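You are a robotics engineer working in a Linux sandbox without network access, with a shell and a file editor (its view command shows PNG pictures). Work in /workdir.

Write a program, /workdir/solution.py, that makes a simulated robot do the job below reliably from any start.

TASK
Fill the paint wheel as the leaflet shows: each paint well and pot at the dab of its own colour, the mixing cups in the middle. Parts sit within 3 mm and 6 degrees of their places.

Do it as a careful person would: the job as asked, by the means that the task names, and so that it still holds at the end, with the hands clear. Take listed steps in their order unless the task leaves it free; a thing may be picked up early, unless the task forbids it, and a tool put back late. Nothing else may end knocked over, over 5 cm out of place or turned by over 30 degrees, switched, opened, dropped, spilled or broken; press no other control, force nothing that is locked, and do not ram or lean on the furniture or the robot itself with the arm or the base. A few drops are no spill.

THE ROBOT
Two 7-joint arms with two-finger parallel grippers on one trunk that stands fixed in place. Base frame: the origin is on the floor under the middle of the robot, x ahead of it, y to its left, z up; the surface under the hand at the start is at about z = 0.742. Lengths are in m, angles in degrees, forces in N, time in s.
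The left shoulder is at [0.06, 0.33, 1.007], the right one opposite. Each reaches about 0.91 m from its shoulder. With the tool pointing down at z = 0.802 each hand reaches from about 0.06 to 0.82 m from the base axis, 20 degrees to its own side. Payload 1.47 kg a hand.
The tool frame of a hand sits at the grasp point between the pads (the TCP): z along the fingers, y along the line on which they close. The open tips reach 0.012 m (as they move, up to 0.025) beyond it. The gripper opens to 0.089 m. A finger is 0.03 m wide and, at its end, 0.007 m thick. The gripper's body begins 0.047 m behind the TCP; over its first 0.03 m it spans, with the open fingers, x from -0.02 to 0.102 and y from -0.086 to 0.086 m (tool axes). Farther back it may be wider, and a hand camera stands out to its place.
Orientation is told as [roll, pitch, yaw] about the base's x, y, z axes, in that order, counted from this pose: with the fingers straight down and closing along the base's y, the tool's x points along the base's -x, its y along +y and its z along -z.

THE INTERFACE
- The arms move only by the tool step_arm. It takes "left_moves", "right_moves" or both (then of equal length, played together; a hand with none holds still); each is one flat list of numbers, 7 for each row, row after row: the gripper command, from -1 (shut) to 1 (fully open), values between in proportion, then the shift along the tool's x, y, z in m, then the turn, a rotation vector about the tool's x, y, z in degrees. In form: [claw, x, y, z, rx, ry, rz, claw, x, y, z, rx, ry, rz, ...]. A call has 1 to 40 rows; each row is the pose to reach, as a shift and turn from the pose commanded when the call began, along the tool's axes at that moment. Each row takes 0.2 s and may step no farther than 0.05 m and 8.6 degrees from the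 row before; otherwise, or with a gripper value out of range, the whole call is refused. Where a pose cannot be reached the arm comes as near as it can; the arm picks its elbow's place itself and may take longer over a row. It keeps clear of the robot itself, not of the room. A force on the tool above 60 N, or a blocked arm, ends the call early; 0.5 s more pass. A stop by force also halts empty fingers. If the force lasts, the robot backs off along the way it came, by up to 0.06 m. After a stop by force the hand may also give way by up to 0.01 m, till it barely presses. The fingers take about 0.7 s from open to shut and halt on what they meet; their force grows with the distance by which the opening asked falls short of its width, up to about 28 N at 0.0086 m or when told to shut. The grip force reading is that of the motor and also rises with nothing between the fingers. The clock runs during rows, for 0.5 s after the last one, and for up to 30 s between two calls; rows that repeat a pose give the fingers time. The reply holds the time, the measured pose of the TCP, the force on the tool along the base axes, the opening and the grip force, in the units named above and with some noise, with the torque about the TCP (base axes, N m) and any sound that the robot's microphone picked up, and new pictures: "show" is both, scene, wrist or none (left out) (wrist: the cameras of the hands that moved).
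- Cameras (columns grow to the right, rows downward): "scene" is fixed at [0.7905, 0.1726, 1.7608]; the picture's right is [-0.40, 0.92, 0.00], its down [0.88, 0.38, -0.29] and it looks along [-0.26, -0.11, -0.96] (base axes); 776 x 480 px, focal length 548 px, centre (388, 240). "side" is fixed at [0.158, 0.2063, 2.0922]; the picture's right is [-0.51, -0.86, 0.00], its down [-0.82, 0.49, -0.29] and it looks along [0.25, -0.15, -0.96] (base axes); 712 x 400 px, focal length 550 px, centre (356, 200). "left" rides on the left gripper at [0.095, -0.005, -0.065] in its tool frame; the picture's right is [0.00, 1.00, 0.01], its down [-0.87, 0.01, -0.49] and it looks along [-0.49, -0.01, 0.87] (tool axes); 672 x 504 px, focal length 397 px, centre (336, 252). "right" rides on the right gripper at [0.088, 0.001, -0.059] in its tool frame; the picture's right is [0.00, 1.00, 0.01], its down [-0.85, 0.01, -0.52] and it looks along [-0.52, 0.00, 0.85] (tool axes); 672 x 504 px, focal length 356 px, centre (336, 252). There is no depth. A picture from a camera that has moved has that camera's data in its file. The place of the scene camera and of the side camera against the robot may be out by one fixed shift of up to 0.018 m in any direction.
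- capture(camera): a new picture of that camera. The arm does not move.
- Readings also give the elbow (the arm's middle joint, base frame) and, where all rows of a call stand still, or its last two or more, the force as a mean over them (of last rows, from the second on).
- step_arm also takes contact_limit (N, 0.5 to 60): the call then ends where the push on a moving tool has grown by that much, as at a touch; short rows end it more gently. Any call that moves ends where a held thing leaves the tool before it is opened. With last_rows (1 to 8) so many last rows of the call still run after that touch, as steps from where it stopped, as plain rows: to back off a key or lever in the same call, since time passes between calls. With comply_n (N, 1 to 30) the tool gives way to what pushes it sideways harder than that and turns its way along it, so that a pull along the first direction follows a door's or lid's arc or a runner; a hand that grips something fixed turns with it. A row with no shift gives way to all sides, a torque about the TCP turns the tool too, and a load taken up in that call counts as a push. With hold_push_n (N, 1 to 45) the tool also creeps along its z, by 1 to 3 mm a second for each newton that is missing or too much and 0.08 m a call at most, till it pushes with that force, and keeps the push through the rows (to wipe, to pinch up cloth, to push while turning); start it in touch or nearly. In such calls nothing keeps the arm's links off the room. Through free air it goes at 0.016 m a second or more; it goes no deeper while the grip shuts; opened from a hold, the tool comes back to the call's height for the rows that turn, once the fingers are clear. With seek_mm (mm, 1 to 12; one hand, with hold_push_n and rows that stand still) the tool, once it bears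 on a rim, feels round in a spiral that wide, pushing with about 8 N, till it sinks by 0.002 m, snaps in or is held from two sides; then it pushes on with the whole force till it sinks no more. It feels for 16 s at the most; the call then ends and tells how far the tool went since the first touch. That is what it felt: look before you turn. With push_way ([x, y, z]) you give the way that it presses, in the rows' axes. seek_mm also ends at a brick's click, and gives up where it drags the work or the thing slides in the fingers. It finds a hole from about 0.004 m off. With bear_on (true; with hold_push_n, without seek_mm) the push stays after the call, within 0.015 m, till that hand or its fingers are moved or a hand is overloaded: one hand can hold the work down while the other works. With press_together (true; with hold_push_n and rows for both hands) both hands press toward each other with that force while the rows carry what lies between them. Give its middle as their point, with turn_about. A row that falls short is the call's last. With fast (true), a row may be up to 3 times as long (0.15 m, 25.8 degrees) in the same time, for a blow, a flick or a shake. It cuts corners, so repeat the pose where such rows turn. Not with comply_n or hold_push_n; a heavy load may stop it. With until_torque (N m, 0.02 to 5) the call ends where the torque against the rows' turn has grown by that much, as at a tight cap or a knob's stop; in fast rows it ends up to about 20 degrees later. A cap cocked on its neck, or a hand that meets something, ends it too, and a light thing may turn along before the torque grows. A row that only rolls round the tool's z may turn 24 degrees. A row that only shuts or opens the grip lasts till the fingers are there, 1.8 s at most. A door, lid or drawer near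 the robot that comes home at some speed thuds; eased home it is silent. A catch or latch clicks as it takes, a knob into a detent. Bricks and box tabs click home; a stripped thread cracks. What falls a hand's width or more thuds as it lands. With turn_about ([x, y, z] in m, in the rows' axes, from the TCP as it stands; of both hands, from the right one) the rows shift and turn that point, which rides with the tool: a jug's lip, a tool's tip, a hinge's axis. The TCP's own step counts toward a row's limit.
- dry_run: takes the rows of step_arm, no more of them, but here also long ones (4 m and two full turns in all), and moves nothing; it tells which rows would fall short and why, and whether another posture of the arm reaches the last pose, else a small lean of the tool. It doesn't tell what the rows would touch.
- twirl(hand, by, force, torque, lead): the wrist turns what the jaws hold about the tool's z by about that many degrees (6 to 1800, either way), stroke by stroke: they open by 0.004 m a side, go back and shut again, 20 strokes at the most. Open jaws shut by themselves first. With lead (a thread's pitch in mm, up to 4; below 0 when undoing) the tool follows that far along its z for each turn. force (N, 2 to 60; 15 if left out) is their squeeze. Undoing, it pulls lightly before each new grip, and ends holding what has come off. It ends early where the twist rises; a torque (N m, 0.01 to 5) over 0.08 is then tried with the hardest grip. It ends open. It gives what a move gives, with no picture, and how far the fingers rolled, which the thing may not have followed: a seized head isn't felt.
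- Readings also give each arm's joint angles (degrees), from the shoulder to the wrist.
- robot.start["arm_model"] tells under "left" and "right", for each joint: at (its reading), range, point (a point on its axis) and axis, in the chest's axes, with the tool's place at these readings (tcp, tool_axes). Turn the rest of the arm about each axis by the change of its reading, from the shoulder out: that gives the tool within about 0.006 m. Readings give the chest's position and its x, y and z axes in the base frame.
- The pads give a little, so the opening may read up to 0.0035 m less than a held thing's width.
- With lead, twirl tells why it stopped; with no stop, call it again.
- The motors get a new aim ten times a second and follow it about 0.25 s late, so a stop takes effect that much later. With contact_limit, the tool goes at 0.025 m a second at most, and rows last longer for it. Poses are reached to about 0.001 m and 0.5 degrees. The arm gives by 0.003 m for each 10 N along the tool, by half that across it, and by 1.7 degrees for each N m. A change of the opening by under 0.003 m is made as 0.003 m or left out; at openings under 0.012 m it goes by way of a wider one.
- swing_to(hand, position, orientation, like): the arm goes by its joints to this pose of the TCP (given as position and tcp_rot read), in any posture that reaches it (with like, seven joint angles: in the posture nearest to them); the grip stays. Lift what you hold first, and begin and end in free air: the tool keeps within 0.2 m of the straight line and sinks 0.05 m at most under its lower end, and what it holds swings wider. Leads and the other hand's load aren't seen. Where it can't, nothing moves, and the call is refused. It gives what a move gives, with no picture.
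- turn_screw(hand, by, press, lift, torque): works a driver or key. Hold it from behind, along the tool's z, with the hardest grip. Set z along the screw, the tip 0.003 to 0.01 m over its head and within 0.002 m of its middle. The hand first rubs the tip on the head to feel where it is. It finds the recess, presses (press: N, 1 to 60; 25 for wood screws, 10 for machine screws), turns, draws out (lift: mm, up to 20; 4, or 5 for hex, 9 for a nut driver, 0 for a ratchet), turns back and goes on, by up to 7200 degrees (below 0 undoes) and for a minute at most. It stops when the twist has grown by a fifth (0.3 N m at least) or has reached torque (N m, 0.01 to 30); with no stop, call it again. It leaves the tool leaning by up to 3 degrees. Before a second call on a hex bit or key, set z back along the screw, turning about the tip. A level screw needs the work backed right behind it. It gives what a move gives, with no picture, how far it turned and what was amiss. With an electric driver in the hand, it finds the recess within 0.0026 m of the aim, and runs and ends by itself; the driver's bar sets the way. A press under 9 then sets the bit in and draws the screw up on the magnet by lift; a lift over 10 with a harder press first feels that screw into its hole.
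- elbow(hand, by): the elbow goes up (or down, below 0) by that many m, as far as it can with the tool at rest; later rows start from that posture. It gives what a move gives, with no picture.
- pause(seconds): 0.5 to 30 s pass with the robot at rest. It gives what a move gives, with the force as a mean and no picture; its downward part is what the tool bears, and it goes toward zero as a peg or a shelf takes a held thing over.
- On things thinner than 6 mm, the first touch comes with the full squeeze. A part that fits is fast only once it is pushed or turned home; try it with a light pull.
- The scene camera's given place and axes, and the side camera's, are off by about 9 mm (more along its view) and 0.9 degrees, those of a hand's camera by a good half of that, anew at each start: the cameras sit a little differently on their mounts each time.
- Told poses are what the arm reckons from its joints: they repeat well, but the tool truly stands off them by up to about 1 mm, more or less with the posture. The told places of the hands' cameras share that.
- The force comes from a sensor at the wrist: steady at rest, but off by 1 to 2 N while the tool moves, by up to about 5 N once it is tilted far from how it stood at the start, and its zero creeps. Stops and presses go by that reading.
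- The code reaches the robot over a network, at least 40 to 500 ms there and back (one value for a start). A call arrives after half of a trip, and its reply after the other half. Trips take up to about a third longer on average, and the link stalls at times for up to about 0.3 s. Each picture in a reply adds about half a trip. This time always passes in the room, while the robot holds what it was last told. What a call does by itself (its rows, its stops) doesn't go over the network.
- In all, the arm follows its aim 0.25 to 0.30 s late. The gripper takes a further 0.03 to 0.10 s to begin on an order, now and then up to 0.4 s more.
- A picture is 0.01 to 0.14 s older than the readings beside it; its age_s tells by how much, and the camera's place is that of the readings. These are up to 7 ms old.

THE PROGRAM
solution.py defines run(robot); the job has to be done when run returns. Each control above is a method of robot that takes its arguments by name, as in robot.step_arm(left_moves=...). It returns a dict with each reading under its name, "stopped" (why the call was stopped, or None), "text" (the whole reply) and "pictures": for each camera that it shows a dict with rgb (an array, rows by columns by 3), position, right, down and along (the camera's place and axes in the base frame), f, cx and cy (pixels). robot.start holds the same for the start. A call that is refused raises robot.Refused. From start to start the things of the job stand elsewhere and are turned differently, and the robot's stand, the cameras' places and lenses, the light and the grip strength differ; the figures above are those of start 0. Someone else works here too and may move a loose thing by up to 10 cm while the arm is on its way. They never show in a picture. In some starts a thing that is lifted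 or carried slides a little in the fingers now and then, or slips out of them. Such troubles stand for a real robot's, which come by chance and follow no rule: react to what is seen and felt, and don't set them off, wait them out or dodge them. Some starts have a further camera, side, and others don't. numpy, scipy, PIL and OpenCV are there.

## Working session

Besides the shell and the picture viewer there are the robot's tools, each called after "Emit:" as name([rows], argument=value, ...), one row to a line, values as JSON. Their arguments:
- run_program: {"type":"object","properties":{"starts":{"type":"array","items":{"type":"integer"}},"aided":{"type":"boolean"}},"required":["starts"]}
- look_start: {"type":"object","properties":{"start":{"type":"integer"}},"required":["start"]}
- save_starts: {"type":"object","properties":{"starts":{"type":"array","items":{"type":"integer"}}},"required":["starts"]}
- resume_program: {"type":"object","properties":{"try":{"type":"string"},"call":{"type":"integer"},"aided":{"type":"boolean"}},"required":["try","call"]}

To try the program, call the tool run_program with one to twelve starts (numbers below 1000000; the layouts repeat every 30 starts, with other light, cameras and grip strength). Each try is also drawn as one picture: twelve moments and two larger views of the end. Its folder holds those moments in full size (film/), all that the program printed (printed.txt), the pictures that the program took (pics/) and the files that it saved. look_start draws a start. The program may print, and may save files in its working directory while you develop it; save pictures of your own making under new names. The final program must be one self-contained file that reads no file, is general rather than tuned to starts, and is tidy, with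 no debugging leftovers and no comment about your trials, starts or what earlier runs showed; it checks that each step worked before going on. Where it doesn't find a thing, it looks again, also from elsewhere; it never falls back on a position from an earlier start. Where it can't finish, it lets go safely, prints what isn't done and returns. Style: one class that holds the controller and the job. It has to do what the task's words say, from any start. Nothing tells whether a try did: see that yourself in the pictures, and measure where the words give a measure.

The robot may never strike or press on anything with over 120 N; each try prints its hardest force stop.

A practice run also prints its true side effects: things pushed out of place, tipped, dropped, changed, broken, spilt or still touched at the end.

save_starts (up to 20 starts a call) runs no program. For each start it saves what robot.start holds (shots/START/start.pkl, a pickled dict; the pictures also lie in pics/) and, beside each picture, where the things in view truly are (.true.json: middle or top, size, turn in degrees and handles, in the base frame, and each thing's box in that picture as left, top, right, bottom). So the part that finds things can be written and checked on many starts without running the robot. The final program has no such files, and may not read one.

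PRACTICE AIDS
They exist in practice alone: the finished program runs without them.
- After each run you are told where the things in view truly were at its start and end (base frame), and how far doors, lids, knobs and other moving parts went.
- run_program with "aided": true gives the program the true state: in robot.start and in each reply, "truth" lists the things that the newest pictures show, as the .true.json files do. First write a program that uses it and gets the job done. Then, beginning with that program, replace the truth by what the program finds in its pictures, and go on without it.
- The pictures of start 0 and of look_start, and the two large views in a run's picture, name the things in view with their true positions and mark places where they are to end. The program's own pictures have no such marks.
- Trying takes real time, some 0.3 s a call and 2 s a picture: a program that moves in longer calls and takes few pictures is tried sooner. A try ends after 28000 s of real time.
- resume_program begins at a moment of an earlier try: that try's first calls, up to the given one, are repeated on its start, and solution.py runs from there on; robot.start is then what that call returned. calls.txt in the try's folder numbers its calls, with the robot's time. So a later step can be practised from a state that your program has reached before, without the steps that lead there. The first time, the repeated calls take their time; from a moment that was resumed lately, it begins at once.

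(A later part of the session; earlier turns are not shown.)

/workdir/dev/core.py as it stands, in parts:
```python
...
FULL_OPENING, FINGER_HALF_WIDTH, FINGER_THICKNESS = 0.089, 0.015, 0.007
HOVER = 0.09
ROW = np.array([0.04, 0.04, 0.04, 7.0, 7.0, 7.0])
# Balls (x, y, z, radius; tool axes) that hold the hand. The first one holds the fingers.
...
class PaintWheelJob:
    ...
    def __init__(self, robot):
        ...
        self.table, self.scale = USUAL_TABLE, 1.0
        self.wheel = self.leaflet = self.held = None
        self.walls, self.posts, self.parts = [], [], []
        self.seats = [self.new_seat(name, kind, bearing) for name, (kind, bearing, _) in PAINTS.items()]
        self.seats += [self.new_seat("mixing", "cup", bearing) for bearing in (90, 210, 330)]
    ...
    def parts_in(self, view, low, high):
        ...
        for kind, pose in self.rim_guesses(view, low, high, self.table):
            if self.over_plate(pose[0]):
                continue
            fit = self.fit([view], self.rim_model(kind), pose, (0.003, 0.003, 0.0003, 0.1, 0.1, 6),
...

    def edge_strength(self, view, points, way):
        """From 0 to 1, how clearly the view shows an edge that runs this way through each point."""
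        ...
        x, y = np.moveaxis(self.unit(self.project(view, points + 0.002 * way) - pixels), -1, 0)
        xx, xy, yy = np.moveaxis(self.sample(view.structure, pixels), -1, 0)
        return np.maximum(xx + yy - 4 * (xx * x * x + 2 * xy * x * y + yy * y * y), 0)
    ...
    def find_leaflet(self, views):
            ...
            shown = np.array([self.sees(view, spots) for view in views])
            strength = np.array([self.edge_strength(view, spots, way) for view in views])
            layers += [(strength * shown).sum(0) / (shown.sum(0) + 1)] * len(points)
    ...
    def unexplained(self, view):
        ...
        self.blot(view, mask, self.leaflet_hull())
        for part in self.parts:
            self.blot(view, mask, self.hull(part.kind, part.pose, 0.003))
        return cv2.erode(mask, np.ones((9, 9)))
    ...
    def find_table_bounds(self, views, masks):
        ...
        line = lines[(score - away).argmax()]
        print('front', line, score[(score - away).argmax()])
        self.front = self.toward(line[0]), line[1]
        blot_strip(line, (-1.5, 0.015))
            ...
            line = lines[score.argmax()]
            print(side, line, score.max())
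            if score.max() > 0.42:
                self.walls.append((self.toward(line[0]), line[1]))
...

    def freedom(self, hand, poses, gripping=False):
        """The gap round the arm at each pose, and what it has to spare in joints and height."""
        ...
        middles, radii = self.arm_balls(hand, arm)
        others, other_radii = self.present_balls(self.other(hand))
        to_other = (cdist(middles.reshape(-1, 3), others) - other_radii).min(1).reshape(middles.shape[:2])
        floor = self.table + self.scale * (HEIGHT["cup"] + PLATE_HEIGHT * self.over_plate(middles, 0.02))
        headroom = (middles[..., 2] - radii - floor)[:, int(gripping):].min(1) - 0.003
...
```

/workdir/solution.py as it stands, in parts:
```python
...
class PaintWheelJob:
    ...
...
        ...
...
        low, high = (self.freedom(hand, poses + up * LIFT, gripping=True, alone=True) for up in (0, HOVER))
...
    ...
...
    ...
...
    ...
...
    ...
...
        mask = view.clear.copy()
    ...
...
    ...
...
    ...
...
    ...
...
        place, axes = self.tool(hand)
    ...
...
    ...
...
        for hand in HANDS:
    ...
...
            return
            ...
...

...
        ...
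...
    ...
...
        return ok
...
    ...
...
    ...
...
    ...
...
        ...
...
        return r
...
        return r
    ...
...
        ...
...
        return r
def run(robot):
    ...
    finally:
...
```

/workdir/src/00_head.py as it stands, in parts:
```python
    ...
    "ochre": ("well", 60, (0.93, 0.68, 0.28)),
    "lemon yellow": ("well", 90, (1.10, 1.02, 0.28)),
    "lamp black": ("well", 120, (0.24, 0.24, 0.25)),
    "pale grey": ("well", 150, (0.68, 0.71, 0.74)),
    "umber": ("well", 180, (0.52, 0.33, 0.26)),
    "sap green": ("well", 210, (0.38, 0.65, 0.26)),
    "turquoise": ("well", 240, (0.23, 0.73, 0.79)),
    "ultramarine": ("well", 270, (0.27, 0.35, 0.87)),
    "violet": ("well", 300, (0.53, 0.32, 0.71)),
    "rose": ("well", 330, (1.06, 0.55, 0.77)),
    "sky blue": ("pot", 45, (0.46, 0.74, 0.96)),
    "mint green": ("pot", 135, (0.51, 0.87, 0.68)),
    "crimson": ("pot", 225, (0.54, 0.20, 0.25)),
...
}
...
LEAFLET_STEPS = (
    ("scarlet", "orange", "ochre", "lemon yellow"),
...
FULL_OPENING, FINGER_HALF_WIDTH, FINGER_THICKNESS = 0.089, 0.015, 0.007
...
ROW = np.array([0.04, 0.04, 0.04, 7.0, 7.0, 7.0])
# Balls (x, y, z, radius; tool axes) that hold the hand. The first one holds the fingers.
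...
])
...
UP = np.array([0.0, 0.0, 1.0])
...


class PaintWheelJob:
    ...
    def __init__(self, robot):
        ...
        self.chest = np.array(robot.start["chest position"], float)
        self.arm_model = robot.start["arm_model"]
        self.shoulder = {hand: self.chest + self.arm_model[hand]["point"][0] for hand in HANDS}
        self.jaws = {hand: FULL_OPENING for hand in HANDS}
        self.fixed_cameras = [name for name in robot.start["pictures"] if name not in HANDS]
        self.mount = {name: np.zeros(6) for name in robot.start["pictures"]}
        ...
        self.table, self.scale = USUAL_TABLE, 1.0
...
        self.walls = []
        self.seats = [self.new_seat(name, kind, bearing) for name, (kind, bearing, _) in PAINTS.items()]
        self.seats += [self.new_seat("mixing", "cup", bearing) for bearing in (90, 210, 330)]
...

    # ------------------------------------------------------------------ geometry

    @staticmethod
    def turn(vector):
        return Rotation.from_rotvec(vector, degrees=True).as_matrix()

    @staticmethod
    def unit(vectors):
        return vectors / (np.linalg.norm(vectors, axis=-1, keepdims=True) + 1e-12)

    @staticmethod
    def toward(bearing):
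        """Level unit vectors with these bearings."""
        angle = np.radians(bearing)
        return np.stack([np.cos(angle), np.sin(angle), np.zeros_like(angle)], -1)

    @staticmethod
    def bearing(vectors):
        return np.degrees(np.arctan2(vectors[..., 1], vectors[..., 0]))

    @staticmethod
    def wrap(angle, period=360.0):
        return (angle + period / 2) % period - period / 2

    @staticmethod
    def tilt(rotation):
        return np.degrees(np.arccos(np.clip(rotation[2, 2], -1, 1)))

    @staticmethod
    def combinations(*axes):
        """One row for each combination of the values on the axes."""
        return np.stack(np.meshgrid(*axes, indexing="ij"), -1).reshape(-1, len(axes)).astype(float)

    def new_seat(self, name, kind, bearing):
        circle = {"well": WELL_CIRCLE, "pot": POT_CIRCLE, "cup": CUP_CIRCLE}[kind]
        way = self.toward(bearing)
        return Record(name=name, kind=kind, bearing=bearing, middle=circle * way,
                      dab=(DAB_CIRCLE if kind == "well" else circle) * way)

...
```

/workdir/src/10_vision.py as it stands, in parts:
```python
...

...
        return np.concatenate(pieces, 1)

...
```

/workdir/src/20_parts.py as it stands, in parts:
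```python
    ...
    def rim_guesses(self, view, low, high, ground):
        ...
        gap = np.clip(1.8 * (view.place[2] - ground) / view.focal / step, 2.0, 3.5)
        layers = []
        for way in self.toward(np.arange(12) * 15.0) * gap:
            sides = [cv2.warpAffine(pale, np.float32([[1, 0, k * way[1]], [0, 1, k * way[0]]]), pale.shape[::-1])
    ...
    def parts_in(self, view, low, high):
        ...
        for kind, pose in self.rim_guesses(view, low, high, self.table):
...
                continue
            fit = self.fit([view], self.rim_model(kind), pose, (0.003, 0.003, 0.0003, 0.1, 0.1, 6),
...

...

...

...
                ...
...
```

View /workdir/view/a.png

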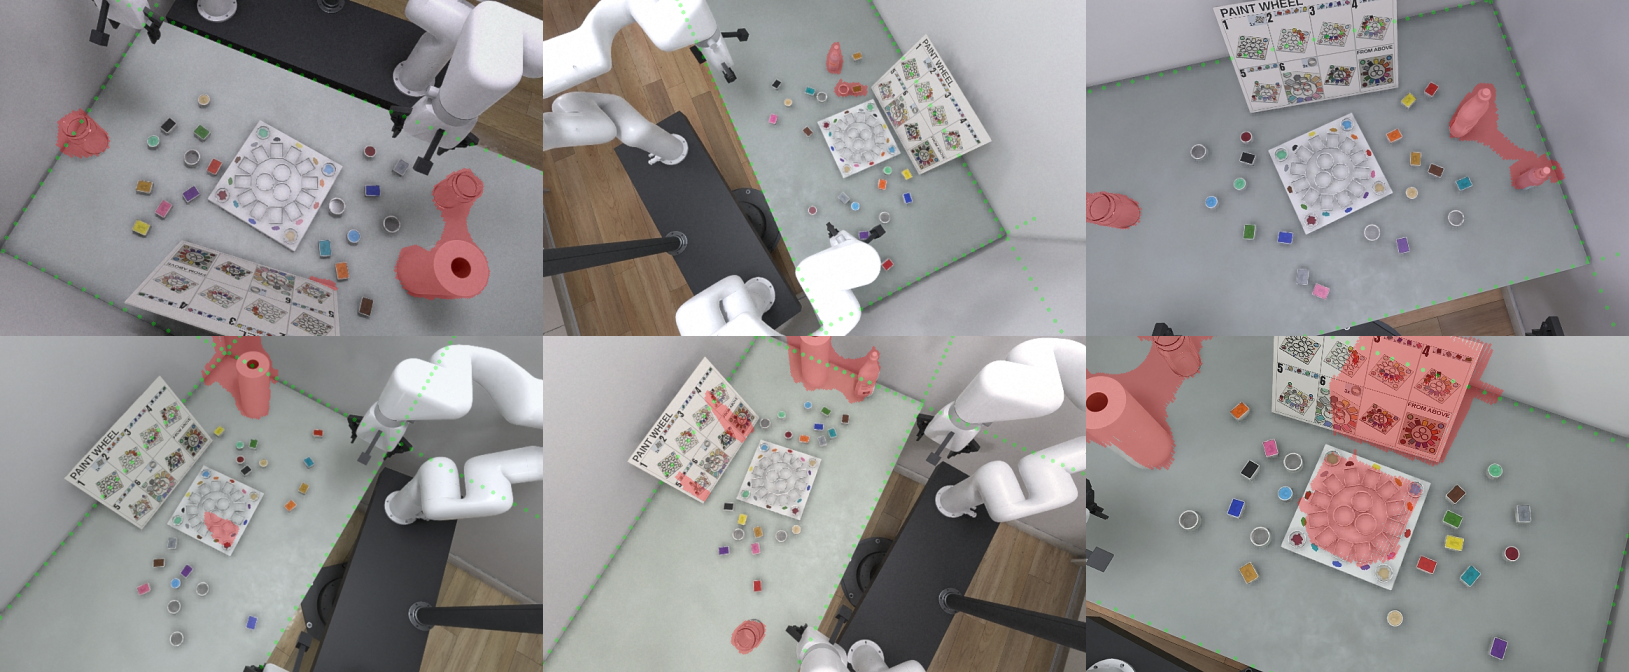

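```bash
cd /workdir && python3 - <<'E'
import re
def sub(f,a,b):
    s=open(f).read(); assert a in s,(f,a); open(f,'w').write(s.replace(a,b))
f='src/30_room.py'; s=open(f).read()
s=s[:s.index('    def silhouettes')]+'''    def silhouettes(self, view, mask):
        """Where a view shows sharp edges inside the mask, or the space between such edges."""
        logs = cv2.GaussianBlur(np.log(view.rgb + 30), (0, 0), 1.2)
        slopes = np.dstack([cv2.Sobel(logs - cv2.GaussianBlur(logs, (0, 0), 3), -1, k, 1 - k) for k in (0, 1)])
        energy = cv2.GaussianBlur((slopes ** 2).sum(2), (0, 0), 1.2)
        edges = (energy > 8 * np.percentile(energy, 35) + 0.001) & (mask > 0)
        edges &= energy > 0.3 * cv2.dilate(energy, np.ones((9, 9)))
        _, labels, stats, _ = cv2.connectedComponentsWithStats(edges.astype(np.uint8))
        edges &= stats[labels, cv2.CC_STAT_AREA] > 25
        radius = 0.075 * view.focal / (view.place[2] - self.table - 0.12)
        plain = cv2.distanceTransform(np.uint8(~edges), cv2.DIST_L2, cv2.DIST_MASK_PRECISE) > radius
        return np.float32(cv2.distanceTransform(np.uint8(~plain), cv2.DIST_L2, cv2.DIST_MASK_PRECISE) > radius + 1)

    def find_tall_things(self, views, masks):
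        """Carves the space over the table down to what stands there, and keeps the distances to it."""
        grid = self.sheet(SPACE_LOW, SPACE_HIGH, self.table, CELL)
        silhouettes = [self.silhouettes(view, mask) for view, mask in zip(views, masks)]
        self.tall = None
        standing = ((self.room_gap(grid) > 0.01) & (grid @ self.front[0] + self.front[1] > 0.01)
                    & (self.kit_gap(grid, None) > 0.015))
        solid = np.zeros(grid.shape[:2] + (int((TALLEST + 0.14) / CELL),), bool)
        for level in range(1, int(TALLEST / CELL)):
            points, filled, empty = grid[standing] + level * CELL * UP, 0, 0
            for view, mask, silhouette in zip(views, masks, silhouettes):
                pixels = self.project(view, points)
                covered = self.sample(silhouette, pixels) > 0.5
                filled = filled + covered
                empty = empty + ~covered * (0.6 * self.sample(mask, pixels) + 0.4 * self.sample(view.clear, pixels))
            standing[standing] = (filled >= 1.5 * empty) & (filled >= 2 * (level == 1))
            solid[..., level] = standing
        labels, count = ndimage.label(solid[..., 5])
        solid &= (np.bincount(labels[solid[..., 9]], minlength=count + 1) > 3)[labels][..., None]
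        if solid.any():
            self.tall = (ndimage.distance_transform_edt(~solid) - 0.5) * CELL

'''
s=s.replace("        print('front', line, score[(score - away).argmax()])\n","").replace("            print(side, line, score.max())\n","")
s=s.replace("        for part in self.parts:\n            self.blot(view, mask, self.hull","        for part in self.located():\n            self.blot(view, mask, self.hull")
s=s.replace("score.max() > 0.42","score.max() > 0.36")
s=s.replace("def edge_strength(self, view, points, way)","def edge_strength(self, view, structure, points, way)").replace("self.sample(view.structure, pixels)","self.sample(structure, pixels)")
s=s.replace("        layers = []\n        for points, way in pieces:","        layers, structures = [], [self.structure(view) for view in views]\n        for points, way in pieces:")
s=s.replace("[self.edge_strength(view, spots, way) for view in views]","[self.edge_strength(*each, spots, way) for each in zip(views, structures)]")
s=s.replace("rotation)\n        return best\n","rotation)\n")
open(f,'w').write(s)

f='src/50_motion.py'; s=open(f).read()
a=s.index('    def room_gap'); b=s.index('    def freedom')
s=s[:a]+'''    @staticmethod
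    def outside(first, second):
        """The distance from a corner, given the distances from its two faces."""
        return np.where((first > 0) & (second > 0), np.hypot(first, second), np.maximum(first, second))

    def room_gap(self, points):
        """How far points lie from the walls, the leaflet and the tall things on the table."""
        gaps = [points @ normal + distance for normal, distance in self.walls]
        if self.tall is not None:
            cells = np.moveaxis(points - np.r_[SPACE_LOW, self.table], -1, 0) / CELL
            gaps.append(ndimage.map_coordinates(self.tall, cells, order=1, cval=1.0))
        if self.leaflet:
            behind, beside, above = np.moveaxis((points - self.leaflet[0]) @ self.leaflet[1], -1, 0)
            run, rise = self.toward(LEAFLET_SLOPE)[:2]
            wedge = np.maximum(above * run - behind * rise, above - LEAFLET_LENGTH * rise)
            gaps.append(self.outside(abs(beside) - LEAFLET_WIDTH / 2, wedge))
        return np.min(gaps + [np.ones(points.shape[:-1])], 0)

    def kit_gap(self, points, but):
        """How far points lie from the wheel and from all parts but one."""
        blocks = [(part.kind, part.pose, 0.0) for part in self.located() if part is not but]
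        blocks += [(seat.kind, (self.on_wheel(seat.middle + WALL_HEIGHT * UP), self.seated_pose(seat)[1]),
                    PLAY + WALL_WIDTH) for seat in self.seats]
        local = (points - self.wheel[0]) @ self.wheel[1]
        gap = self.outside(abs(local[..., :2]).max(-1) - PLATE_HALF * self.scale, local[..., 2])
        flat = points.reshape(-1, 3)[:, :2]
        low, high = flat.min(0) - 0.04, flat.max(0) + 0.04
        for kind, (top, rotation), grow in blocks:
            if (low < top[:2]).all() and (top[:2] < high).all():
                x, y, z = np.moveaxis((points - top) @ rotation, -1, 0)
                length, width = np.array(HALF[kind]) * self.scale + grow
                beside = self.outside(abs(x) - length, abs(y) - width) if kind == "well" else np.hypot(x, y) - length
                gap = np.minimum(gap, self.outside(beside, 3 * z if grow else z))
        return gap

'''+s[b:]
s+='''    def travel(self, hand, goal):
        """Takes a hand to a pose by a free way and lets it settle; tells whether it got there."""
        poses = self.route(hand, self.hand_pose(hand), np.asarray(goal, float))
        if poses is None:
            return False
        for stretch in np.array_split(poses, len(poses) // 14 + 1):
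            if not self.step(hand, np.vstack([stretch, stretch[-1:]])):
                return False
            self.raise_elbow(hand)
        return True

    def park(self, hand):
        rest = np.array([0.42, 0.31 * HANDS[hand], self.table + SURVEY_HEIGHT, 0, 0, 0])
        rest[5] = np.clip(self.hand_pose(hand)[5], -40, 40)
        return np.linalg.norm((self.hand_pose(hand) - rest) / ROW) < 0.3 or self.travel(hand, rest)

'''
open(f,'w').write(s)

f='src/00_head.py'
sub(f,"HOVER = 0.09\n","HOVER, SURVEY_HEIGHT = 0.09, 0.3\n")
sub(f,"""        self.wheel = self.leaflet = self.held = None
        self.walls, self.posts, self.parts = [], [], []
""","""        self.wheel = self.leaflet = self.front = self.tall = None
        self.walls = []
""")
sub(f,"""for bearing in (90, 210, 330)]
""","""for bearing in (90, 210, 330)]
        self.parts = [Record(name=seat.name, kind=seat.kind, pose=None, seat=None) for seat in self.seats]
""")
s=open(f).read()
for n,c in {"scarlet":(.95,.25,.23),"orange":(1.1,.53,.23),"ochre":(.93,.68,.28),"lemon yellow":(1.1,1.02,.28),"lamp black":(.24,.24,.25),"pale grey":(.68,.71,.74),"umber":(.52,.33,.26),"sap green":(.38,.65,.26),"turquoise":(.23,.73,.79),"ultramarine":(.27,.35,.87),"violet":(.53,.32,.71),"rose":(1.06,.55,.77),"sky blue":(.46,.74,.96),"mint green":(.51,.87,.68),"crimson":(.54,.2,.25),"sand":(.93,.82,.62)}.items():
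    s=re.sub(r'("%s": \("\w+", \d+, )\([^)]*\)'%n,lambda m:m.group(1)+"(%.2f, %.2f, %.2f)"%c,s)
s=s.replace('LEAFLET_STEPS = (','CUP_COLOUR = (0.52, 0.52, 0.52)\nLEAFLET_STEPS = (')
s=s.replace('UP = np.array([0.0, 0.0, 1.0])\n','''UP = np.array([0.0, 0.0, 1.0])
LIFT = np.array([0.0, 0.0, 1.0, 0.0, 0.0, 0.0])
# Poses (x, y, lean along x, heading) from which the left hand surveys its side; the right one mirrors them.
SURVEY = ((0.50, 0.14, 0, -165), (0.60, 0.16, 10, -90), (0.74, 0.28, 30, 0), (0.62, 0.22, 10, 80), (0.50, 0.32, 22, 0))
''')
open(f,'w').write(s)

open('src/10_vision.py','a').write('''    def wheel_model(self, parts):
        """The ridges of the empty seats' walls and of these parts' rims, in the wheel's frame."""
        empty = np.repeat([all(part.seat is not seat for part in parts) for seat in self.seats], 20)
        pieces = [self.wall_model(self.scale)[:, empty]]
        for part in parts:
            rim = self.rim_model(part.kind)[:, ::2] @ part.pose[1].T
            rim[:2] += part.pose[0] - self.wheel[0]
            pieces.append(rim @ self.wheel[1])
        return np.concatenate(pieces, 1)

    def align_camera(self, view):
        """Corrects how a fixed camera sits, so that it shows the wheel and the parts where they are."""
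        pose = self.match_dabs(view, self.wheel[0], 0.07, self.bearing(self.wheel[1][:, 0]) + np.arange(-3, 3.1),
                               self.scale * np.array([0.98, 1.0, 1.02])).pose
        for reach in (0.25, 1.0):
            near = [part for part in self.located() if np.linalg.norm(part.pose[0] - self.wheel[0]) < reach]
            pose = self.fit([view], self.wheel_model(near), pose, (0.006, 0.006, 0.012, 0.8, 0.8, 1),
                            (0.006, 0.005, 0.003, 0.002)).pose
        back = self.wheel[1] @ pose[1].T
        place = self.wheel[0] + back @ (view.place - pose[0])
        turn = Rotation.from_matrix(view.told[1].T @ back @ view.axes).as_rotvec(degrees=True)
        self.mount[view.camera] = np.r_[(place - view.told[0]) @ view.told[1], turn]
        self.set_mount(view, self.mount[view.camera])

''')
f='src/20_parts.py'
sub(f,"            if self.over_plate(pose[0]):\n","            if self.over_plate(pose[0]) or self.room_gap(np.linspace(pose[0], view.place, 80)).min() < 0:\n")
open(f,'a').write('''    def colour_misfit(self, name, colours):
        """How unlike a paint these colours are, allowing for shade and glare."""
        glare = np.array([0.0, 0.05, 0.12, 0.25])[:, None, None]
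        paint = np.array(PAINTS[name][2] if name in PAINTS else CUP_COLOUR)
        difference = np.log(np.array(colours) + 0.1) - np.log(np.hypot(paint, 2 * glare) + 0.1)
        shade = difference.mean(-1, keepdims=True)
        misfits = (((difference - shade) ** 2).sum(-1, keepdims=True) + 0.3 * shade ** 2 + 0.04 * glare).min(0)
        return np.sqrt(misfits).mean()

    def located(self):
        return [part for part in self.parts if part.pose]

    def update_parts(self, views, low=SPACE_LOW, high=SPACE_HIGH):
        """Follows the loose parts that the views show, also moved ones; returns them."""
        finds = self.gather([find for view in views for find in self.parts_in(view, low, high)])
        loose = [part for part in self.parts if not part.seat]
        costs = np.ones((len(loose), len(finds)))
        for row, column in np.ndindex(costs.shape):
            part, find = loose[row], finds[column]
            away = np.linalg.norm(find.pose[0] - part.pose[0]) if part.pose else 0.05
            if part.kind == find.kind and away < 0.012:
                costs[row, column] = away - 1
            elif part.kind == find.kind and away < 0.13:
                costs[row, column] = 2 * self.colour_misfit(part.name, find.colours) + away + 0.2 / find.support
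        seen = []
        for row, column in zip(*linear_sum_assignment(np.minimum(costs, 1))):
            if costs[row, column] < 0.9:
                loose[row].pose = finds[column].pose
                seen.append(loose[row])
        return seen

''')
E
cat > src/60_grips.py <<'E'
    # ------------------------------------------------------------------ choosing grips

    def grip_site(self, hand, part, pose, ways=GRIP_WAYS):
        """The hand poses that hold a part at this pose, by heading and way, and what each costs."""
        headings = np.arange(0, 360, 90.0 if part.kind == "well" else 15.0)
        turn, way = self.combinations(headings, np.arange(len(ways))).T
        lean, shift, depth = ways[way.astype(int)].T
        heading = turn + self.bearing(pose[1][:, 0])
        width = 2 * self.scale * np.where(turn % 180, *HALF[part.kind])
        poses = np.column_stack([np.zeros((len(turn), 3)), self.toward(heading)[:, :2] * lean[:, None], heading])
        axes = self.tool_axes(poses)
        aside = -0.01 * np.clip(lean / 25, -1, 1)
        sunk = (depth * (HEIGHT[part.kind] - WALL_HEIGHT) * self.scale
                - (FINGER_HALF_WIDTH - abs(aside)) * abs(np.sin(np.radians(lean))))
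        poses[:, :3] = (pose[0] + shift[:, None] * self.toward(heading) - sunk[:, None] * UP
                        - aside[:, None] * axes[..., 0] - self.tip_length(width)[:, None] * axes[..., 2])
        poses[:, 5] -= 360 * np.round(self.posture(hand, poses).twist / 360)
        low, high = self.freedom(hand, poses, gripping=True), self.freedom(hand, poses + HOVER * LIFT)
        gap, spare = np.minimum(low.gap, high.gap), np.minimum(low.spare, high.spare)
        possible = (gap > 0.003) & (spare > 3) & ((shift == 0) | (part.kind == "well"))
        room = np.zeros(len(poses))
        if possible.any():
            fingers = self.finger_points(width[possible] + 0.003) @ axes[possible].transpose(0, 2, 1)
            room[possible] = self.kit_gap(poses[possible, None, :3] + fingers, part).min(1)
        cost = (4 * np.maximum(1 - room / 0.005, 0) ** 2 + 4 * np.maximum(1 - gap / 0.04, 0) ** 2
                + 2 * np.maximum(1 - spare / 15, 0) ** 2 + 0.3 * (low.twist / 160) ** 2
                + 0.5 * (lean / 25) ** 2 + 0.2 * (shift / 0.004) ** 2 + 2 * (1 - depth))
        cost[room < 0.0002] = np.inf
        shape = len(headings), len(ways)
        return Record(poses=poses.reshape(shape + (6,)), cost=cost.reshape(shape), room=room.reshape(shape),
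                      width=width[::len(ways)])

    @staticmethod
    def best_move(starts, ends, target):
        """The cheapest grip of either hand that suits both sites of a move."""
        moves = []
        for hand in HANDS:
            start, end = starts[hand], ends[hand]
            cost = np.where((start.width[:, None] == end.width)[..., None], start.cost[:, None] + end.cost, np.inf)
            first, last, way = np.unravel_index(cost.argmin(), cost.shape)
            moves.append(Record(hand=hand, cost=cost.min(), target=target, width=start.width[first],
                                take=start.poses[first, way], take_room=start.room[first, way],
                                leave=end.poses[last, way], leave_room=end.room[last, way]))
        return min(moves, key=lambda move: move.cost)

    def free_spots(self, part, count):
        """Poses on clear table near the wheel where a part can be set down."""
        spots = self.sheet((0.36, -0.3), (0.7, 0.31), self.table, 0.02).reshape(-1, 3)
        clear = np.min([self.kit_gap(spots, part), self.room_gap(spots) - 0.07,
                        spots @ self.front[0] + self.front[1] - 0.03], 0)
        spots = spots[clear > min(0.045, clear.max() - 0.004)] + HEIGHT[part.kind] * self.scale * UP
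        return [(spot, self.turn(self.random.uniform(0, 180) * UP)) for spot in self.random.choice(spots, count)]

    def plan_move(self, part, seat):
        """How to take a part to its seat, or else to a spot from which a new grip gets it there."""
        def sites(pose):
            return {hand: self.grip_site(hand, part, pose) for hand in HANDS}

        starts, ends = sites(part.pose), sites(self.seated_pose(seat))
        best = self.best_move(starts, ends, self.seated_pose(seat))
        best.seat, total = seat, best.cost
        least = sum(min(site.cost.min() for site in each.values()) for each in (starts, ends))
        if total > least + REGRIP_COST + 1:
            for spot in self.free_spots(part, 40):
                between = sites(spot)
                first, second = self.best_move(starts, between, spot), self.best_move(between, ends, None)
                if first.cost + second.cost + REGRIP_COST < total:
                    best, total, first.seat = first, first.cost + second.cost + REGRIP_COST, None
        best.cost = total
        return best

E
cat > src/70_job.py <<'E'
    # ------------------------------------------------------------------ taking stock

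    def survey_views(self, hand):
        """Views of a hand's side of the table, taken from above everything on it."""
        self.park(self.other(hand))
        self.jaws[hand] = FULL_OPENING
        for x, y, lean, heading in SURVEY:
            if self.travel(hand, (x, HANDS[hand] * y, self.table + SURVEY_HEIGHT, lean, 0, HANDS[hand] * heading)):
                yield self.look(hand)

    def wheel_views(self, hand, stations):
        """Close views of the wheel, by height, lean and twist of the hand."""
        self.park(self.other(hand))
        self.jaws[hand] = FULL_OPENING
        outward = self.unit((self.wheel[0] - self.shoulder[hand]) * (1, 1, 0))
        for height, lean, twist in stations:
            if self.travel(hand, np.r_[self.wheel[0] - 0.06 * outward + height * UP, lean * outward[:2],
                                       self.bearing(outward) + HANDS[hand] * twist]):
                yield self.look(hand)

    def take_stock(self):
        """Measures the wheel, the cameras, the parts and what stands round them."""
        views = [self.new_view(hand, self.robot.start["pictures"][hand]) for hand in HANDS]
        for hand in HANDS:
            self.raise_elbow(hand)
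            pose = self.hand_pose(hand)
            self.step(hand, self.line(pose, pose + max(self.table + SURVEY_HEIGHT - pose[2], 0) * LIFT))
        for hand in HANDS:
            views += self.survey_views(hand)
            self.park(hand)
        overviews = [self.look(camera) for camera in self.fixed_cameras]
        if not self.spot_wheel(overviews) and not self.spot_wheel(views):
            return False
        sightings = [each for each in map(self.sight_wheel, overviews + views) if each]
        if not sightings:
            return False
        self.calibrate(sightings)
        for view in views + overviews:
            self.set_mount(view, self.mount[view.camera])
        self.find_leaflet(views + overviews)
        self.update_parts(views)
        for view in overviews:
            self.align_camera(view)
        if len(self.located()) < len(self.parts):
            self.update_parts(views + overviews)
        masks = [self.unexplained(view) for view in views + overviews]
        self.find_table_bounds(views + overviews, masks)
        self.find_tall_things(views + overviews, masks)
        for hand in HANDS:
            close = self.wheel_views(hand, ((0.14, 12, -90), (0.14, 22, 0), (0.11, 12, 90)))
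            sightings += [each for each in map(self.sight_wheel, close) if each]
        self.calibrate(sightings)
        return True

    def seated(self):
        return [part for part in self.parts if part.seat]

    def follow_wheel(self, view, hidden=()):
        """The wheel's pose as this view shows it; the known pose follows it along the table."""
        mask = view.clear.copy()
        for hull in hidden:
            self.blot(view, mask, hull)
        model, slack = self.wheel_model(self.seated()), (0.002, 0.002, 0.0005, 0.1, 0.1, 1)
        fit = self.fit([view], model, self.wheel, slack, (0.002, 0.0012, 0.0008), [mask])
        if fit.quality < 0.4:
            match = self.match_dabs(view, self.wheel[0], 0.13,
                                    self.bearing(self.wheel[1][:, 0]) + np.arange(-45, 45.1, 1.5), [self.scale])
            fit = self.fit([view], model, match.pose, slack, (0.005, 0.003, 0.002, 0.0008), [mask])
        if fit.quality < 0.4 or fit.agreeing < 30:
            return None
        self.wheel = np.r_[fit.pose[0][:2], self.wheel[0][2]], self.turn(self.bearing(fit.pose[1][:, 0]) * UP)
        for part in self.seated():
            part.pose = self.seated_pose(part.seat)
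        return fit

    def sits_in(self, view, seat):
        """Whether the view shows a part lying flat in this seat."""
        pose = self.seated_pose(seat)
        fit = self.fit([view], self.rim_model(seat.kind), pose, (0.002, 0.002, 0.002, 4, 4, 3), (0.002, 0.001, 0.0008))
        return fit.quality > 0.55 and np.linalg.norm(fit.pose[0] - pose[0]) < 0.0025 and self.tilt(fit.pose[1]) < 4

    # ------------------------------------------------------------------ moving a part

    def take(self, part, seat):
        """Picks a part up for its next move and returns that move, or None."""
        move = self.plan_move(part, seat)
        hand, before = move.hand, part.pose
        if np.isinf(move.cost) or not self.park(self.other(hand)):
            return None
        self.jaws[hand] = move.width + 0.004 + np.clip(move.take_room, 0.002, 0.012)
        if not self.travel(hand, move.take + HOVER * LIFT):
            return None
        seen = self.update_parts([self.look(hand)], before[0][:2] - 0.13, before[0][:2] + 0.13)
        if all(each is not part for each in seen):
            part.pose = None
            return None
        shift = part.pose[0] - before[0]
        turn = self.wrap(self.bearing(part.pose[1][:, 0]) - self.bearing(before[1][:, 0]), 180) * (part.kind == "well")
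        if np.linalg.norm(shift) > 0.006 or abs(turn) > 6:
            return None
        grip = move.take + np.r_[shift, 0, 0, turn]
        self.step(hand, self.line(self.hand_pose(hand), grip + 0.025 * LIFT))
        if self.step(hand, self.line(self.hand_pose(hand), grip, 0.1), contact_limit=5):
            self.set_jaws(hand, move.width - SQUEEZE)
        place, axes = self.tool(hand)
        move.hold = (part.pose[0] - place) @ axes * (1, 0, 1), axes.T @ part.pose[1]
        if not self.holds(move):
            self.set_jaws(hand, move.width + 0.008)
        self.rise(hand)
        return move if self.holds(move) else None

    def holds(self, move):
        return self.jaws[move.hand] < move.width and -0.005 < self.reading[move.hand + "_opening"] - move.width < 0.003

    def rise(self, hand):
        pose = self.hand_pose(hand)
        self.step(hand, pose + np.outer((0.005, 0.012, 0.024, 0.045, 0.07, HOVER, HOVER), LIFT))

    def held_pose(self, view, part, move):
        """Where the view shows the part in the fingers, or None."""
        place, axes = self.tool(move.hand)
        fit = self.fit([view], self.rim_model(part.kind), (place + axes @ move.hold[0], axes @ move.hold[1]),
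                       (0.002, 0.002, 0.001, 2, 2, 2), (0.003, 0.002, 0.001, 0.0006))
        if fit.quality < 0.5:
            return None
        move.hold = (fit.pose[0] - place) @ axes, axes.T @ fit.pose[1]
        return fit.pose

    def aim(self, hand, kind, held, target):
        """The hand pose that brings a held part from its present pose to the target."""
        place, axes = self.tool(hand)
        correction = self.turn(self.unit(np.cross(held[1][:, 2], UP)) * self.tilt(held[1]))
        if kind == "well":
            yaw = self.bearing(target[1][:, 0]) - self.bearing(correction @ held[1][:, 0])
            correction = self.turn(self.wrap(yaw, 180) * UP) @ correction
        return self.pose_from(target[0] + correction @ (place - held[0]), correction @ axes, self.hand_pose(hand)[5])

    def put(self, part, move):
        """Sets the held part down at the move's target and looks whether it sits there."""
        hand, goal = move.hand, move.leave
        part.pose = None
        for attempt in range(3):
            if not self.travel(hand, goal + HOVER * LIFT) or not self.holds(move):
                break
            view = self.look(hand)
            held = self.held_pose(view, part, move)
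            if not held:
                break
            self.follow_wheel(view, [self.hull(part.kind, held, 0.002)])
            goal = self.aim(hand, part.kind, held, self.seated_pose(move.seat) if move.seat else move.target)
            self.step(hand, self.line(self.hand_pose(hand), goal + 0.02 * LIFT, 0.6))
            self.step(hand, goal + np.outer(np.r_[0.016, 0.012, 0.0095:-0.0021:-0.0015], LIFT), contact_limit=5)
            if self.tool(hand)[0][2] - goal[2] < 0.003 or attempt == 2:
                break
            self.rise(hand)
        self.set_jaws(hand, move.width + 0.003 + np.clip(move.leave_room, 0.001, 0.006))
        self.rise(hand)
        view = self.look(hand)
        self.follow_wheel(view)
        if move.seat and self.sits_in(view, move.seat):
            part.seat, part.pose = move.seat, self.seated_pose(move.seat)
        else:
            self.update_parts([view], goal[:2] - 0.13, goal[:2] + 0.13)

    def search(self, part):
        """Looks for a part that isn't where it was, from one place after another."""
        for hand in HANDS:
            self.park(hand)
        self.update_parts([self.look(camera) for camera in self.fixed_cameras])
        for hand in HANDS:
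            views = self.survey_views(hand)
            while not part.pose and (view := next(views, None)):
                self.update_parts([view])

    # ------------------------------------------------------------------ the job

    def fill(self, seat):
        for _ in range(5):
            if any(part.seat is seat for part in self.parts):
                return
            loose = [part for part in self.parts if part.name == seat.name and not part.seat]
            if not any(part.pose for part in loose):
                self.search(loose[0])
            loose = [part for part in loose if part.pose]
            if not loose:
                return
            part = min(loose, key=lambda part: self.plan_move(part, seat).cost) if len(loose) > 1 else loose[0]
            move = self.take(part, seat)
            if move:
                self.put(part, move)

    def run(self):
        if not self.take_stock():
            print("Not done: the paint wheel wasn't found.")
            return
        for name in sum(LEAFLET_STEPS, ()):
            seats = [seat for seat in self.seats if seat.name == name]
            for seat in sorted(seats, key=lambda seat: -self.seated_pose(seat)[0][0]):
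                self.fill(seat)
        for hand in HANDS:
            self.park(hand)
        missing = [f"{part.name} {part.kind}" for part in self.parts if not part.seat]
        print("Not done: " + ", ".join(missing) + "." if missing else "The paint wheel is filled.")


def run(robot):
    PaintWheelJob(robot).run()
E
python3 - <<'E'
def sub(f,a,b):
    s=open(f).read(); assert a in s,(f,a); open(f,'w').write(s.replace(a,b))
f='/workdir/src/40_arm.py'; s=open(f).read()
a=s.index('    def hand_pose'); b=s.index('    @staticmethod\n    def tip_length')
s=s[:a]+'''    def pose_from(self, place, axes, heading):
        """The pose with this place and these tool axes, on the full turn nearest to the heading."""
        pose = np.r_[place, self.unit(axes[:2, 2]) * self.tilt(-axes), heading]
        pose[5] += self.wrap(self.bearing(self.leaning(pose).T @ axes[:, 0]) - heading)
        return pose

    def hand_pose(self, hand):
        """The measured pose; the last joint tells which full turn the heading is on."""
        place, axes = self.tool(hand)
        twist = HANDS[hand] * self.reading[hand + "_joint angles"][6]
        return self.pose_from(place, axes, self.bearing(place - self.shoulder[hand]) + twist)

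'''+s[b:]
s=s.replace('''    def balls_with_camera''','''    def finger_points(self, openings):
        """Points on the ends of both fingers, in tool axes, for each opening."""
        side, x, outer, back = self.combinations((-1, 1), np.array([-1, -0.6, -0.3, 0, 0.3, 0.6, 1]) * FINGER_HALF_WIDTH,
                                                 (0.2, 1), (0, 0.004, 0.009, 0.015, 0.022)).T
        thickness = FINGER_THICKNESS * np.where((back > 0.008) & (abs(x) < 0.01), 2, 1)
        openings = openings[:, None]
        return np.stack([x + 0 * openings, side * (openings / 2 + outer * thickness),
                         self.tip_length(openings) - back], -1)

    def balls_with_camera''')
open(f,'w').write(s)
sub('/workdir/src/00_head.py','UP = np.array([0.0, 0.0, 1.0])\n','''# Ways to grip: the lean about the jaws' axis, the shift along the part, the share of its free height.
GRIP_WAYS = np.array([(lean, shift, depth) for lean in (-14, -7, 0, 7, 14, 21, 28, 35, 42, 49)
                      for shift in (-0.004, 0, 0.004) for depth in (0.83, 0.6)])
SQUEEZE, REGRIP_COST = 0.008, 2.0
UP = np.array([0.0, 0.0, 1.0])
''')
sub('/workdir/src/50_motion.py','''    def freedom(self, hand, poses, gripping=False):''','''    def freedom(self, hand, poses, gripping=False, alone=False):''')
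sub('/workdir/src/50_motion.py','''        others, other_radii = self.present_balls(self.other(hand))
        to_other = (cdist(middles.reshape(-1, 3), others) - other_radii).min(1).reshape(middles.shape[:2])
''','''        other = self.other(hand)
        others = self.arm_balls(other, self.posture(other, self.rest_pose(other)[None]))[0][0] if alone else self.present_balls(other)[0]
        to_other = (cdist(middles.reshape(-1, 3), others) - radii).min(1).reshape(middles.shape[:2])
''')
sub('/workdir/src/50_motion.py','''    def park(self, hand):
        rest = np.array([0.42, 0.31 * HANDS[hand], self.table + SURVEY_HEIGHT, 0, 0, 0])
        rest[5] = np.clip(self.hand_pose(hand)[5], -40, 40)
''','''    def rest_pose(self, hand):
        heading = np.clip(self.hand_pose(hand)[5], -30, 30)
        return np.array([0.42, 0.32 * HANDS[hand], self.table + SURVEY_HEIGHT + 0.02, 0, 0, heading])

    def park(self, hand):
        rest = self.rest_pose(hand)
''')
sub('/workdir/src/60_grips.py','''self.freedom(hand, poses, gripping=True), self.freedom(hand, poses + HOVER * LIFT)''','''(self.freedom(hand, poses + up * LIFT, gripping=True, alone=True) for up in (0, HOVER))''')
E
cat > dev/debug.py <<'E'


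# ---- development appendix
import pickle, time, traceback
class Dev(PaintWheelJob):
    def __init__(s, robot):
        s.f=open('log.txt','w'); s.shots=[]; s.reading=robot.start; s.events=[]; np.set_printoptions(suppress=True,precision=3,linewidth=220)
        super().__init__(robot)
        if NO_SIDE and int(abs(robot.start['left_position'][0])*1e4)%2: s.fixed_cameras=['scene']; s.ev('noside')
    def log(s,*a): print('%.0f'%s.reading['time'],*a,file=s.f,flush=True)
    def ev(s,t): s.events.append('%.0f:%s'%(s.reading['time'],t)); s.log('!!',t)
    def state(s): return pickle.dumps({k:v for k,v in vars(s).items() if k in('mount','cast','table','scale','wheel','leaflet','front','walls','parts','seats','jaws','fixed_cameras')})
    def look(s,camera):
        o=s.robot.capture(camera=camera); p=dict(o['pictures'][camera]); v=s.new_view(camera,p)
        p['rgb']=cv2.imencode('.png',np.asarray(p['rgb']))[1]
        s.shots.append(dict(cam=camera,pic=p,last={k:x for k,x in s.reading.items() if k not in('pictures','arm_model')},state=s.state(),truth=o.get('truth'),tag=traceback.extract_stack()[-2].name))
        s.log('  look',len(s.shots)-1,camera); return v
    def step(s,hand,poses,**k):
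        ok=super().step(hand,poses,**k); r=s.reading
        if k or not ok: s.log('  step',hand,k,'err',((s.tool(hand)[0]-poses[-1,:3])*1000).round(1),'F',r[hand+'_ft_force'],r[hand+'_opening'],(r['stopped'] or '')[:60])
        if not ok and not k: s.ev('SHORT'); s.log(poses[-1],r['text'])
        return ok
    def set_jaws(s,hand,o): super().set_jaws(hand,o); s.log('  jaws %.4f'%o,s.reading[hand+'_opening'],s.reading[hand+'_finger_force'],s.reading[hand+'_ft_force'])
    def route(s,hand,a,b):
        t=time.process_time(); r=super().route(hand,a,b); t=time.process_time()-t
        if r is None: s.ev('noroute'); s.log(hand,a,b,vars(s.freedom(hand,np.array([a,b]))))
        elif t>.5: s.log('  route',len(r),'%.1fs'%t)
        return r
    def plan_move(s,part,seat):
        t=time.process_time(); m=super().plan_move(part,seat)
        s.log('plan',part.name,m.hand,'cost %.1f'%m.cost,'seat' if m.seat else 'STAGE',m.take,m.leave,'w %.4f room %.4f %.4f'%(m.width,m.take_room,m.leave_room),'%.1fs'%(time.process_time()-t))
        if np.isinf(m.cost): s.ev('noplan '+part.name)
        return m
    def take(s,part,seat):
        m=super().take(part,seat)
        if not m: s.ev('notake '+part.name)
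        elif not m.seat: s.ev('stage '+part.name)
        return m
    def put(s,part,m):
        super().put(part,m)
        if m.seat and not part.seat: s.ev('NOTSEATED '+part.name)
    def search(s,part,*a): s.ev('search '+part.name); return super().search(part,*a)
    def fit(s,*a,**k): s.lastfit=super().fit(*a,**k); return s.lastfit
    def held_pose(s,view,part,m):
        h=m.hold; s.shots[-1]['held']=pickle.dumps((part,m)); r=super().held_pose(view,part,m); f=s.lastfit
        d=(m.hold[0]-h[0])*1000; a=Rotation.from_matrix(m.hold[1]@h[1].T).as_rotvec(degrees=True)
        s.log('  held q%.2f sh%.2f'%(f.quality,f.shown),d.round(1),a.round(1))
        if r is None: s.ev('noheld '+part.name)
        elif np.linalg.norm(d)>2.2 or np.linalg.norm(a)>4: s.ev('slid %s %.0fmm %.0fdeg'%(part.name,np.linalg.norm(d),np.linalg.norm(a)))
        return r
    def follow_wheel(s,view,*a):
        w=s.wheel; r=super().follow_wheel(view,*a); f=s.lastfit
        s.log('  wheel q%.2f n%d'%(f.quality,f.agreeing),((f.pose[0]-w[0])*1000).round(1),Rotation.from_matrix(f.pose[1]@w[1].T).as_rotvec(degrees=True).round(2))
        if not r: s.ev('nowheel')
        elif np.linalg.norm(s.wheel[0]-w[0])>.003: s.ev('wheelmoved')
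        return r
    def sits_in(s,view,seat):
        r=super().sits_in(view,seat); f=s.lastfit
        s.log('  sits',seat.name,r,'q%.2f'%f.quality,((f.pose[0]-s.seated_pose(seat)[0])*1000).round(1),'%.1f'%s.tilt(f.pose[1])); return r
    def take_stock(s):
        r=super().take_stock()
        s.log('stock',s.wheel[0],s.bearing(s.wheel[1][:,0]),s.table,s.scale,len(s.located()),s.walls,s.leaflet[0])
        if len(s.located())<19: s.ev('located %d'%len(s.located()))
        return r

def run(robot):
    j=Dev(robot)
    try: j.run()
    finally:
        print('; '.join(j.events)[:700], 'cpu %.0f'%time.process_time())
        pickle.dump({'shots':j.shots,'start':robot.start,'tall':None if j.tall is None else j.tall.astype(np.float16),'state':j.state()},open('data.pkl','wb'))
NO_SIDE=False
E
cat > dev/build.sh <<'E'
#!/bin/sh
cd /workdir && cat src/*.py dev/debug.py > solution.py && python3 -c "import solution" && wc -l src/*.py | tail -1
E
chmod +x dev/build.sh; dev/build.sh; python3 --version; df -h /workdir | tail -1
```

```text
 1214 total
Python 3.13.15
/dev/vda        252G  2.7G   79G   4% /
```

Emit:
run_program(starts=[1])

```text
start 1: the program crashed; ended at 7 s after 6 calls; force stops 0; side effects: none; picture: runs/009_start1/film.png
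truly, at the start (base frame, m): paint wheel base middle [0.624, 0.028, 0.752], turned -86.0 degrees; lemon yellow paint well middle [0.658, -0.197, 0.751], turned -77.0 degrees; ochre paint well middle [0.4, 0.183, 0.751], turned 57.0 degrees; orange paint well middle [0.73, 0.392, 0.751], turned -19.0 degrees; scarlet paint well middle [0.586, -0.161, 0.751], turned -87.0 degrees; rose paint well middle [0.677, 0.28, 0.751], turned -138.0 degrees; violet paint well middle [0.491, -0.368, 0.751], turned -176.0 degrees; ultramarine paint well middle [0.516, 0.281, 0.751], turned -171.0 degrees; turquoise paint well middle [0.606, -0.257, 0.751], turned -16.0 degrees; sap green paint well middle [0.706, -0.172, 0.751], turned 89.0 degrees; umber paint well middle [0.764, -0.156, 0.751], turned 159.0 degrees; pale grey paint well middle [0.789, -0.313, 0.751], turned -153.0 degrees; lamp black paint well middle [0.61, 0.297, 0.751], turned 175.0 degrees; sky blue gouache pot middle [0.594, 0.196, 0.753], turned 128.0 degrees; mint green gouache pot middle [0.855, -0.216, 0.753], turned 129.0 degrees; crimson gouache pot middle [0.691, -0.321, 0.753], turned 14.0 degrees
truly, at the end (base frame, m): paint wheel base middle [0.624, 0.028, 0.752], turned -86.0 degrees; lemon yellow paint well middle [0.658, -0.197, 0.751], turned -77.0 degrees; ochre paint well middle [0.4, 0.183, 0.751], turned 57.0 degrees; orange paint well middle [0.73, 0.392, 0.751], turned -19.0 degrees; scarlet paint well middle [0.586, -0.161, 0.751], turned -87.0 degrees; rose paint well middle [0.677, 0.28, 0.751], turned -138.0 degrees; violet paint well middle [0.491, -0.368, 0.751], turned -176.0 degrees; ultramarine paint well middle [0.516, 0.281, 0.751], turned -171.0 degrees; turquoise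 paint well middle [0.606, -0.257, 0.751], turned -16.0 degrees; sap green paint well middle [0.706, -0.172, 0.751], turned 89.0 degrees; umber paint well middle [0.764, -0.156, 0.751], turned 159.0 degrees; pale grey paint well middle [0.789, -0.313, 0.751], turned -153.0 degrees; lamp black paint well middle [0.61, 0.297, 0.751], turned 175.0 degrees; sky blue gouache pot middle [0.594, 0.196, 0.753], turned 128.0 degrees; mint green gouache pot middle [0.855, -0.216, 0.753], turned 129.0 degrees; crimson gouache pot middle [0.691, -0.321, 0.753], turned 14.0 degrees
 cpu 0
Traceback (most recent call last):
  File "solution.py", line 1282, in run
    try: j.run()
         ~~~~~^^
  File "solution.py", line 1200, in run
    if not self.take_stock():
           ~~~~~~~~~~~~~~~^^
  File "solution.py", line 1275, in take_stock
    r=super().take_stock()
  File "solution.py", line 1036, in take_stock
    views += self.survey_views(hand)
  File "solution.py", line 1012, in survey_views
    self.park(self.other(hand))
    ~~~~~~~~~^^^^^^^^^^^^^^^^^^
  File "solution.py", line 935, in park
    return np.linalg.norm((self.hand_pose(hand) - rest) / ROW) < 0.3 or self.travel(hand, rest)
                                                                        ~~~~~~~~~~~^^^^^^^^^^^^
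  File "solution.py", line 920, in travel
    poses = self.route(hand, self.hand_pose(hand), np.asarray(goal, float))
  File "solution.py", line 1239, in route
    t=time.process_time(); r=super().route(hand,a,b); t=time.process_time()-t
                             ~~~~~~~~~~~~~^^^^^^^^^^
  File "solution.py", line 846, in route
    at_ends = self.freedom(hand, ends)
  File "solution.py", line 828, in freedom
    floor = self.table + self.scale * (HEIGHT["cup"] + PLATE_HEIGHT * self.over_plate(middles, 0.02))
                                                                      ~~~~~~~~~~~~~~~^^^^^^^^^^^^^^^
  File "solution.py", line 455, in over_plate
    local = (points - self.wheel[0]) @ self.wheel[1]
                      ~~~~~~~~~~^^^
TypeError: 'NoneType' object is not subscriptable
```

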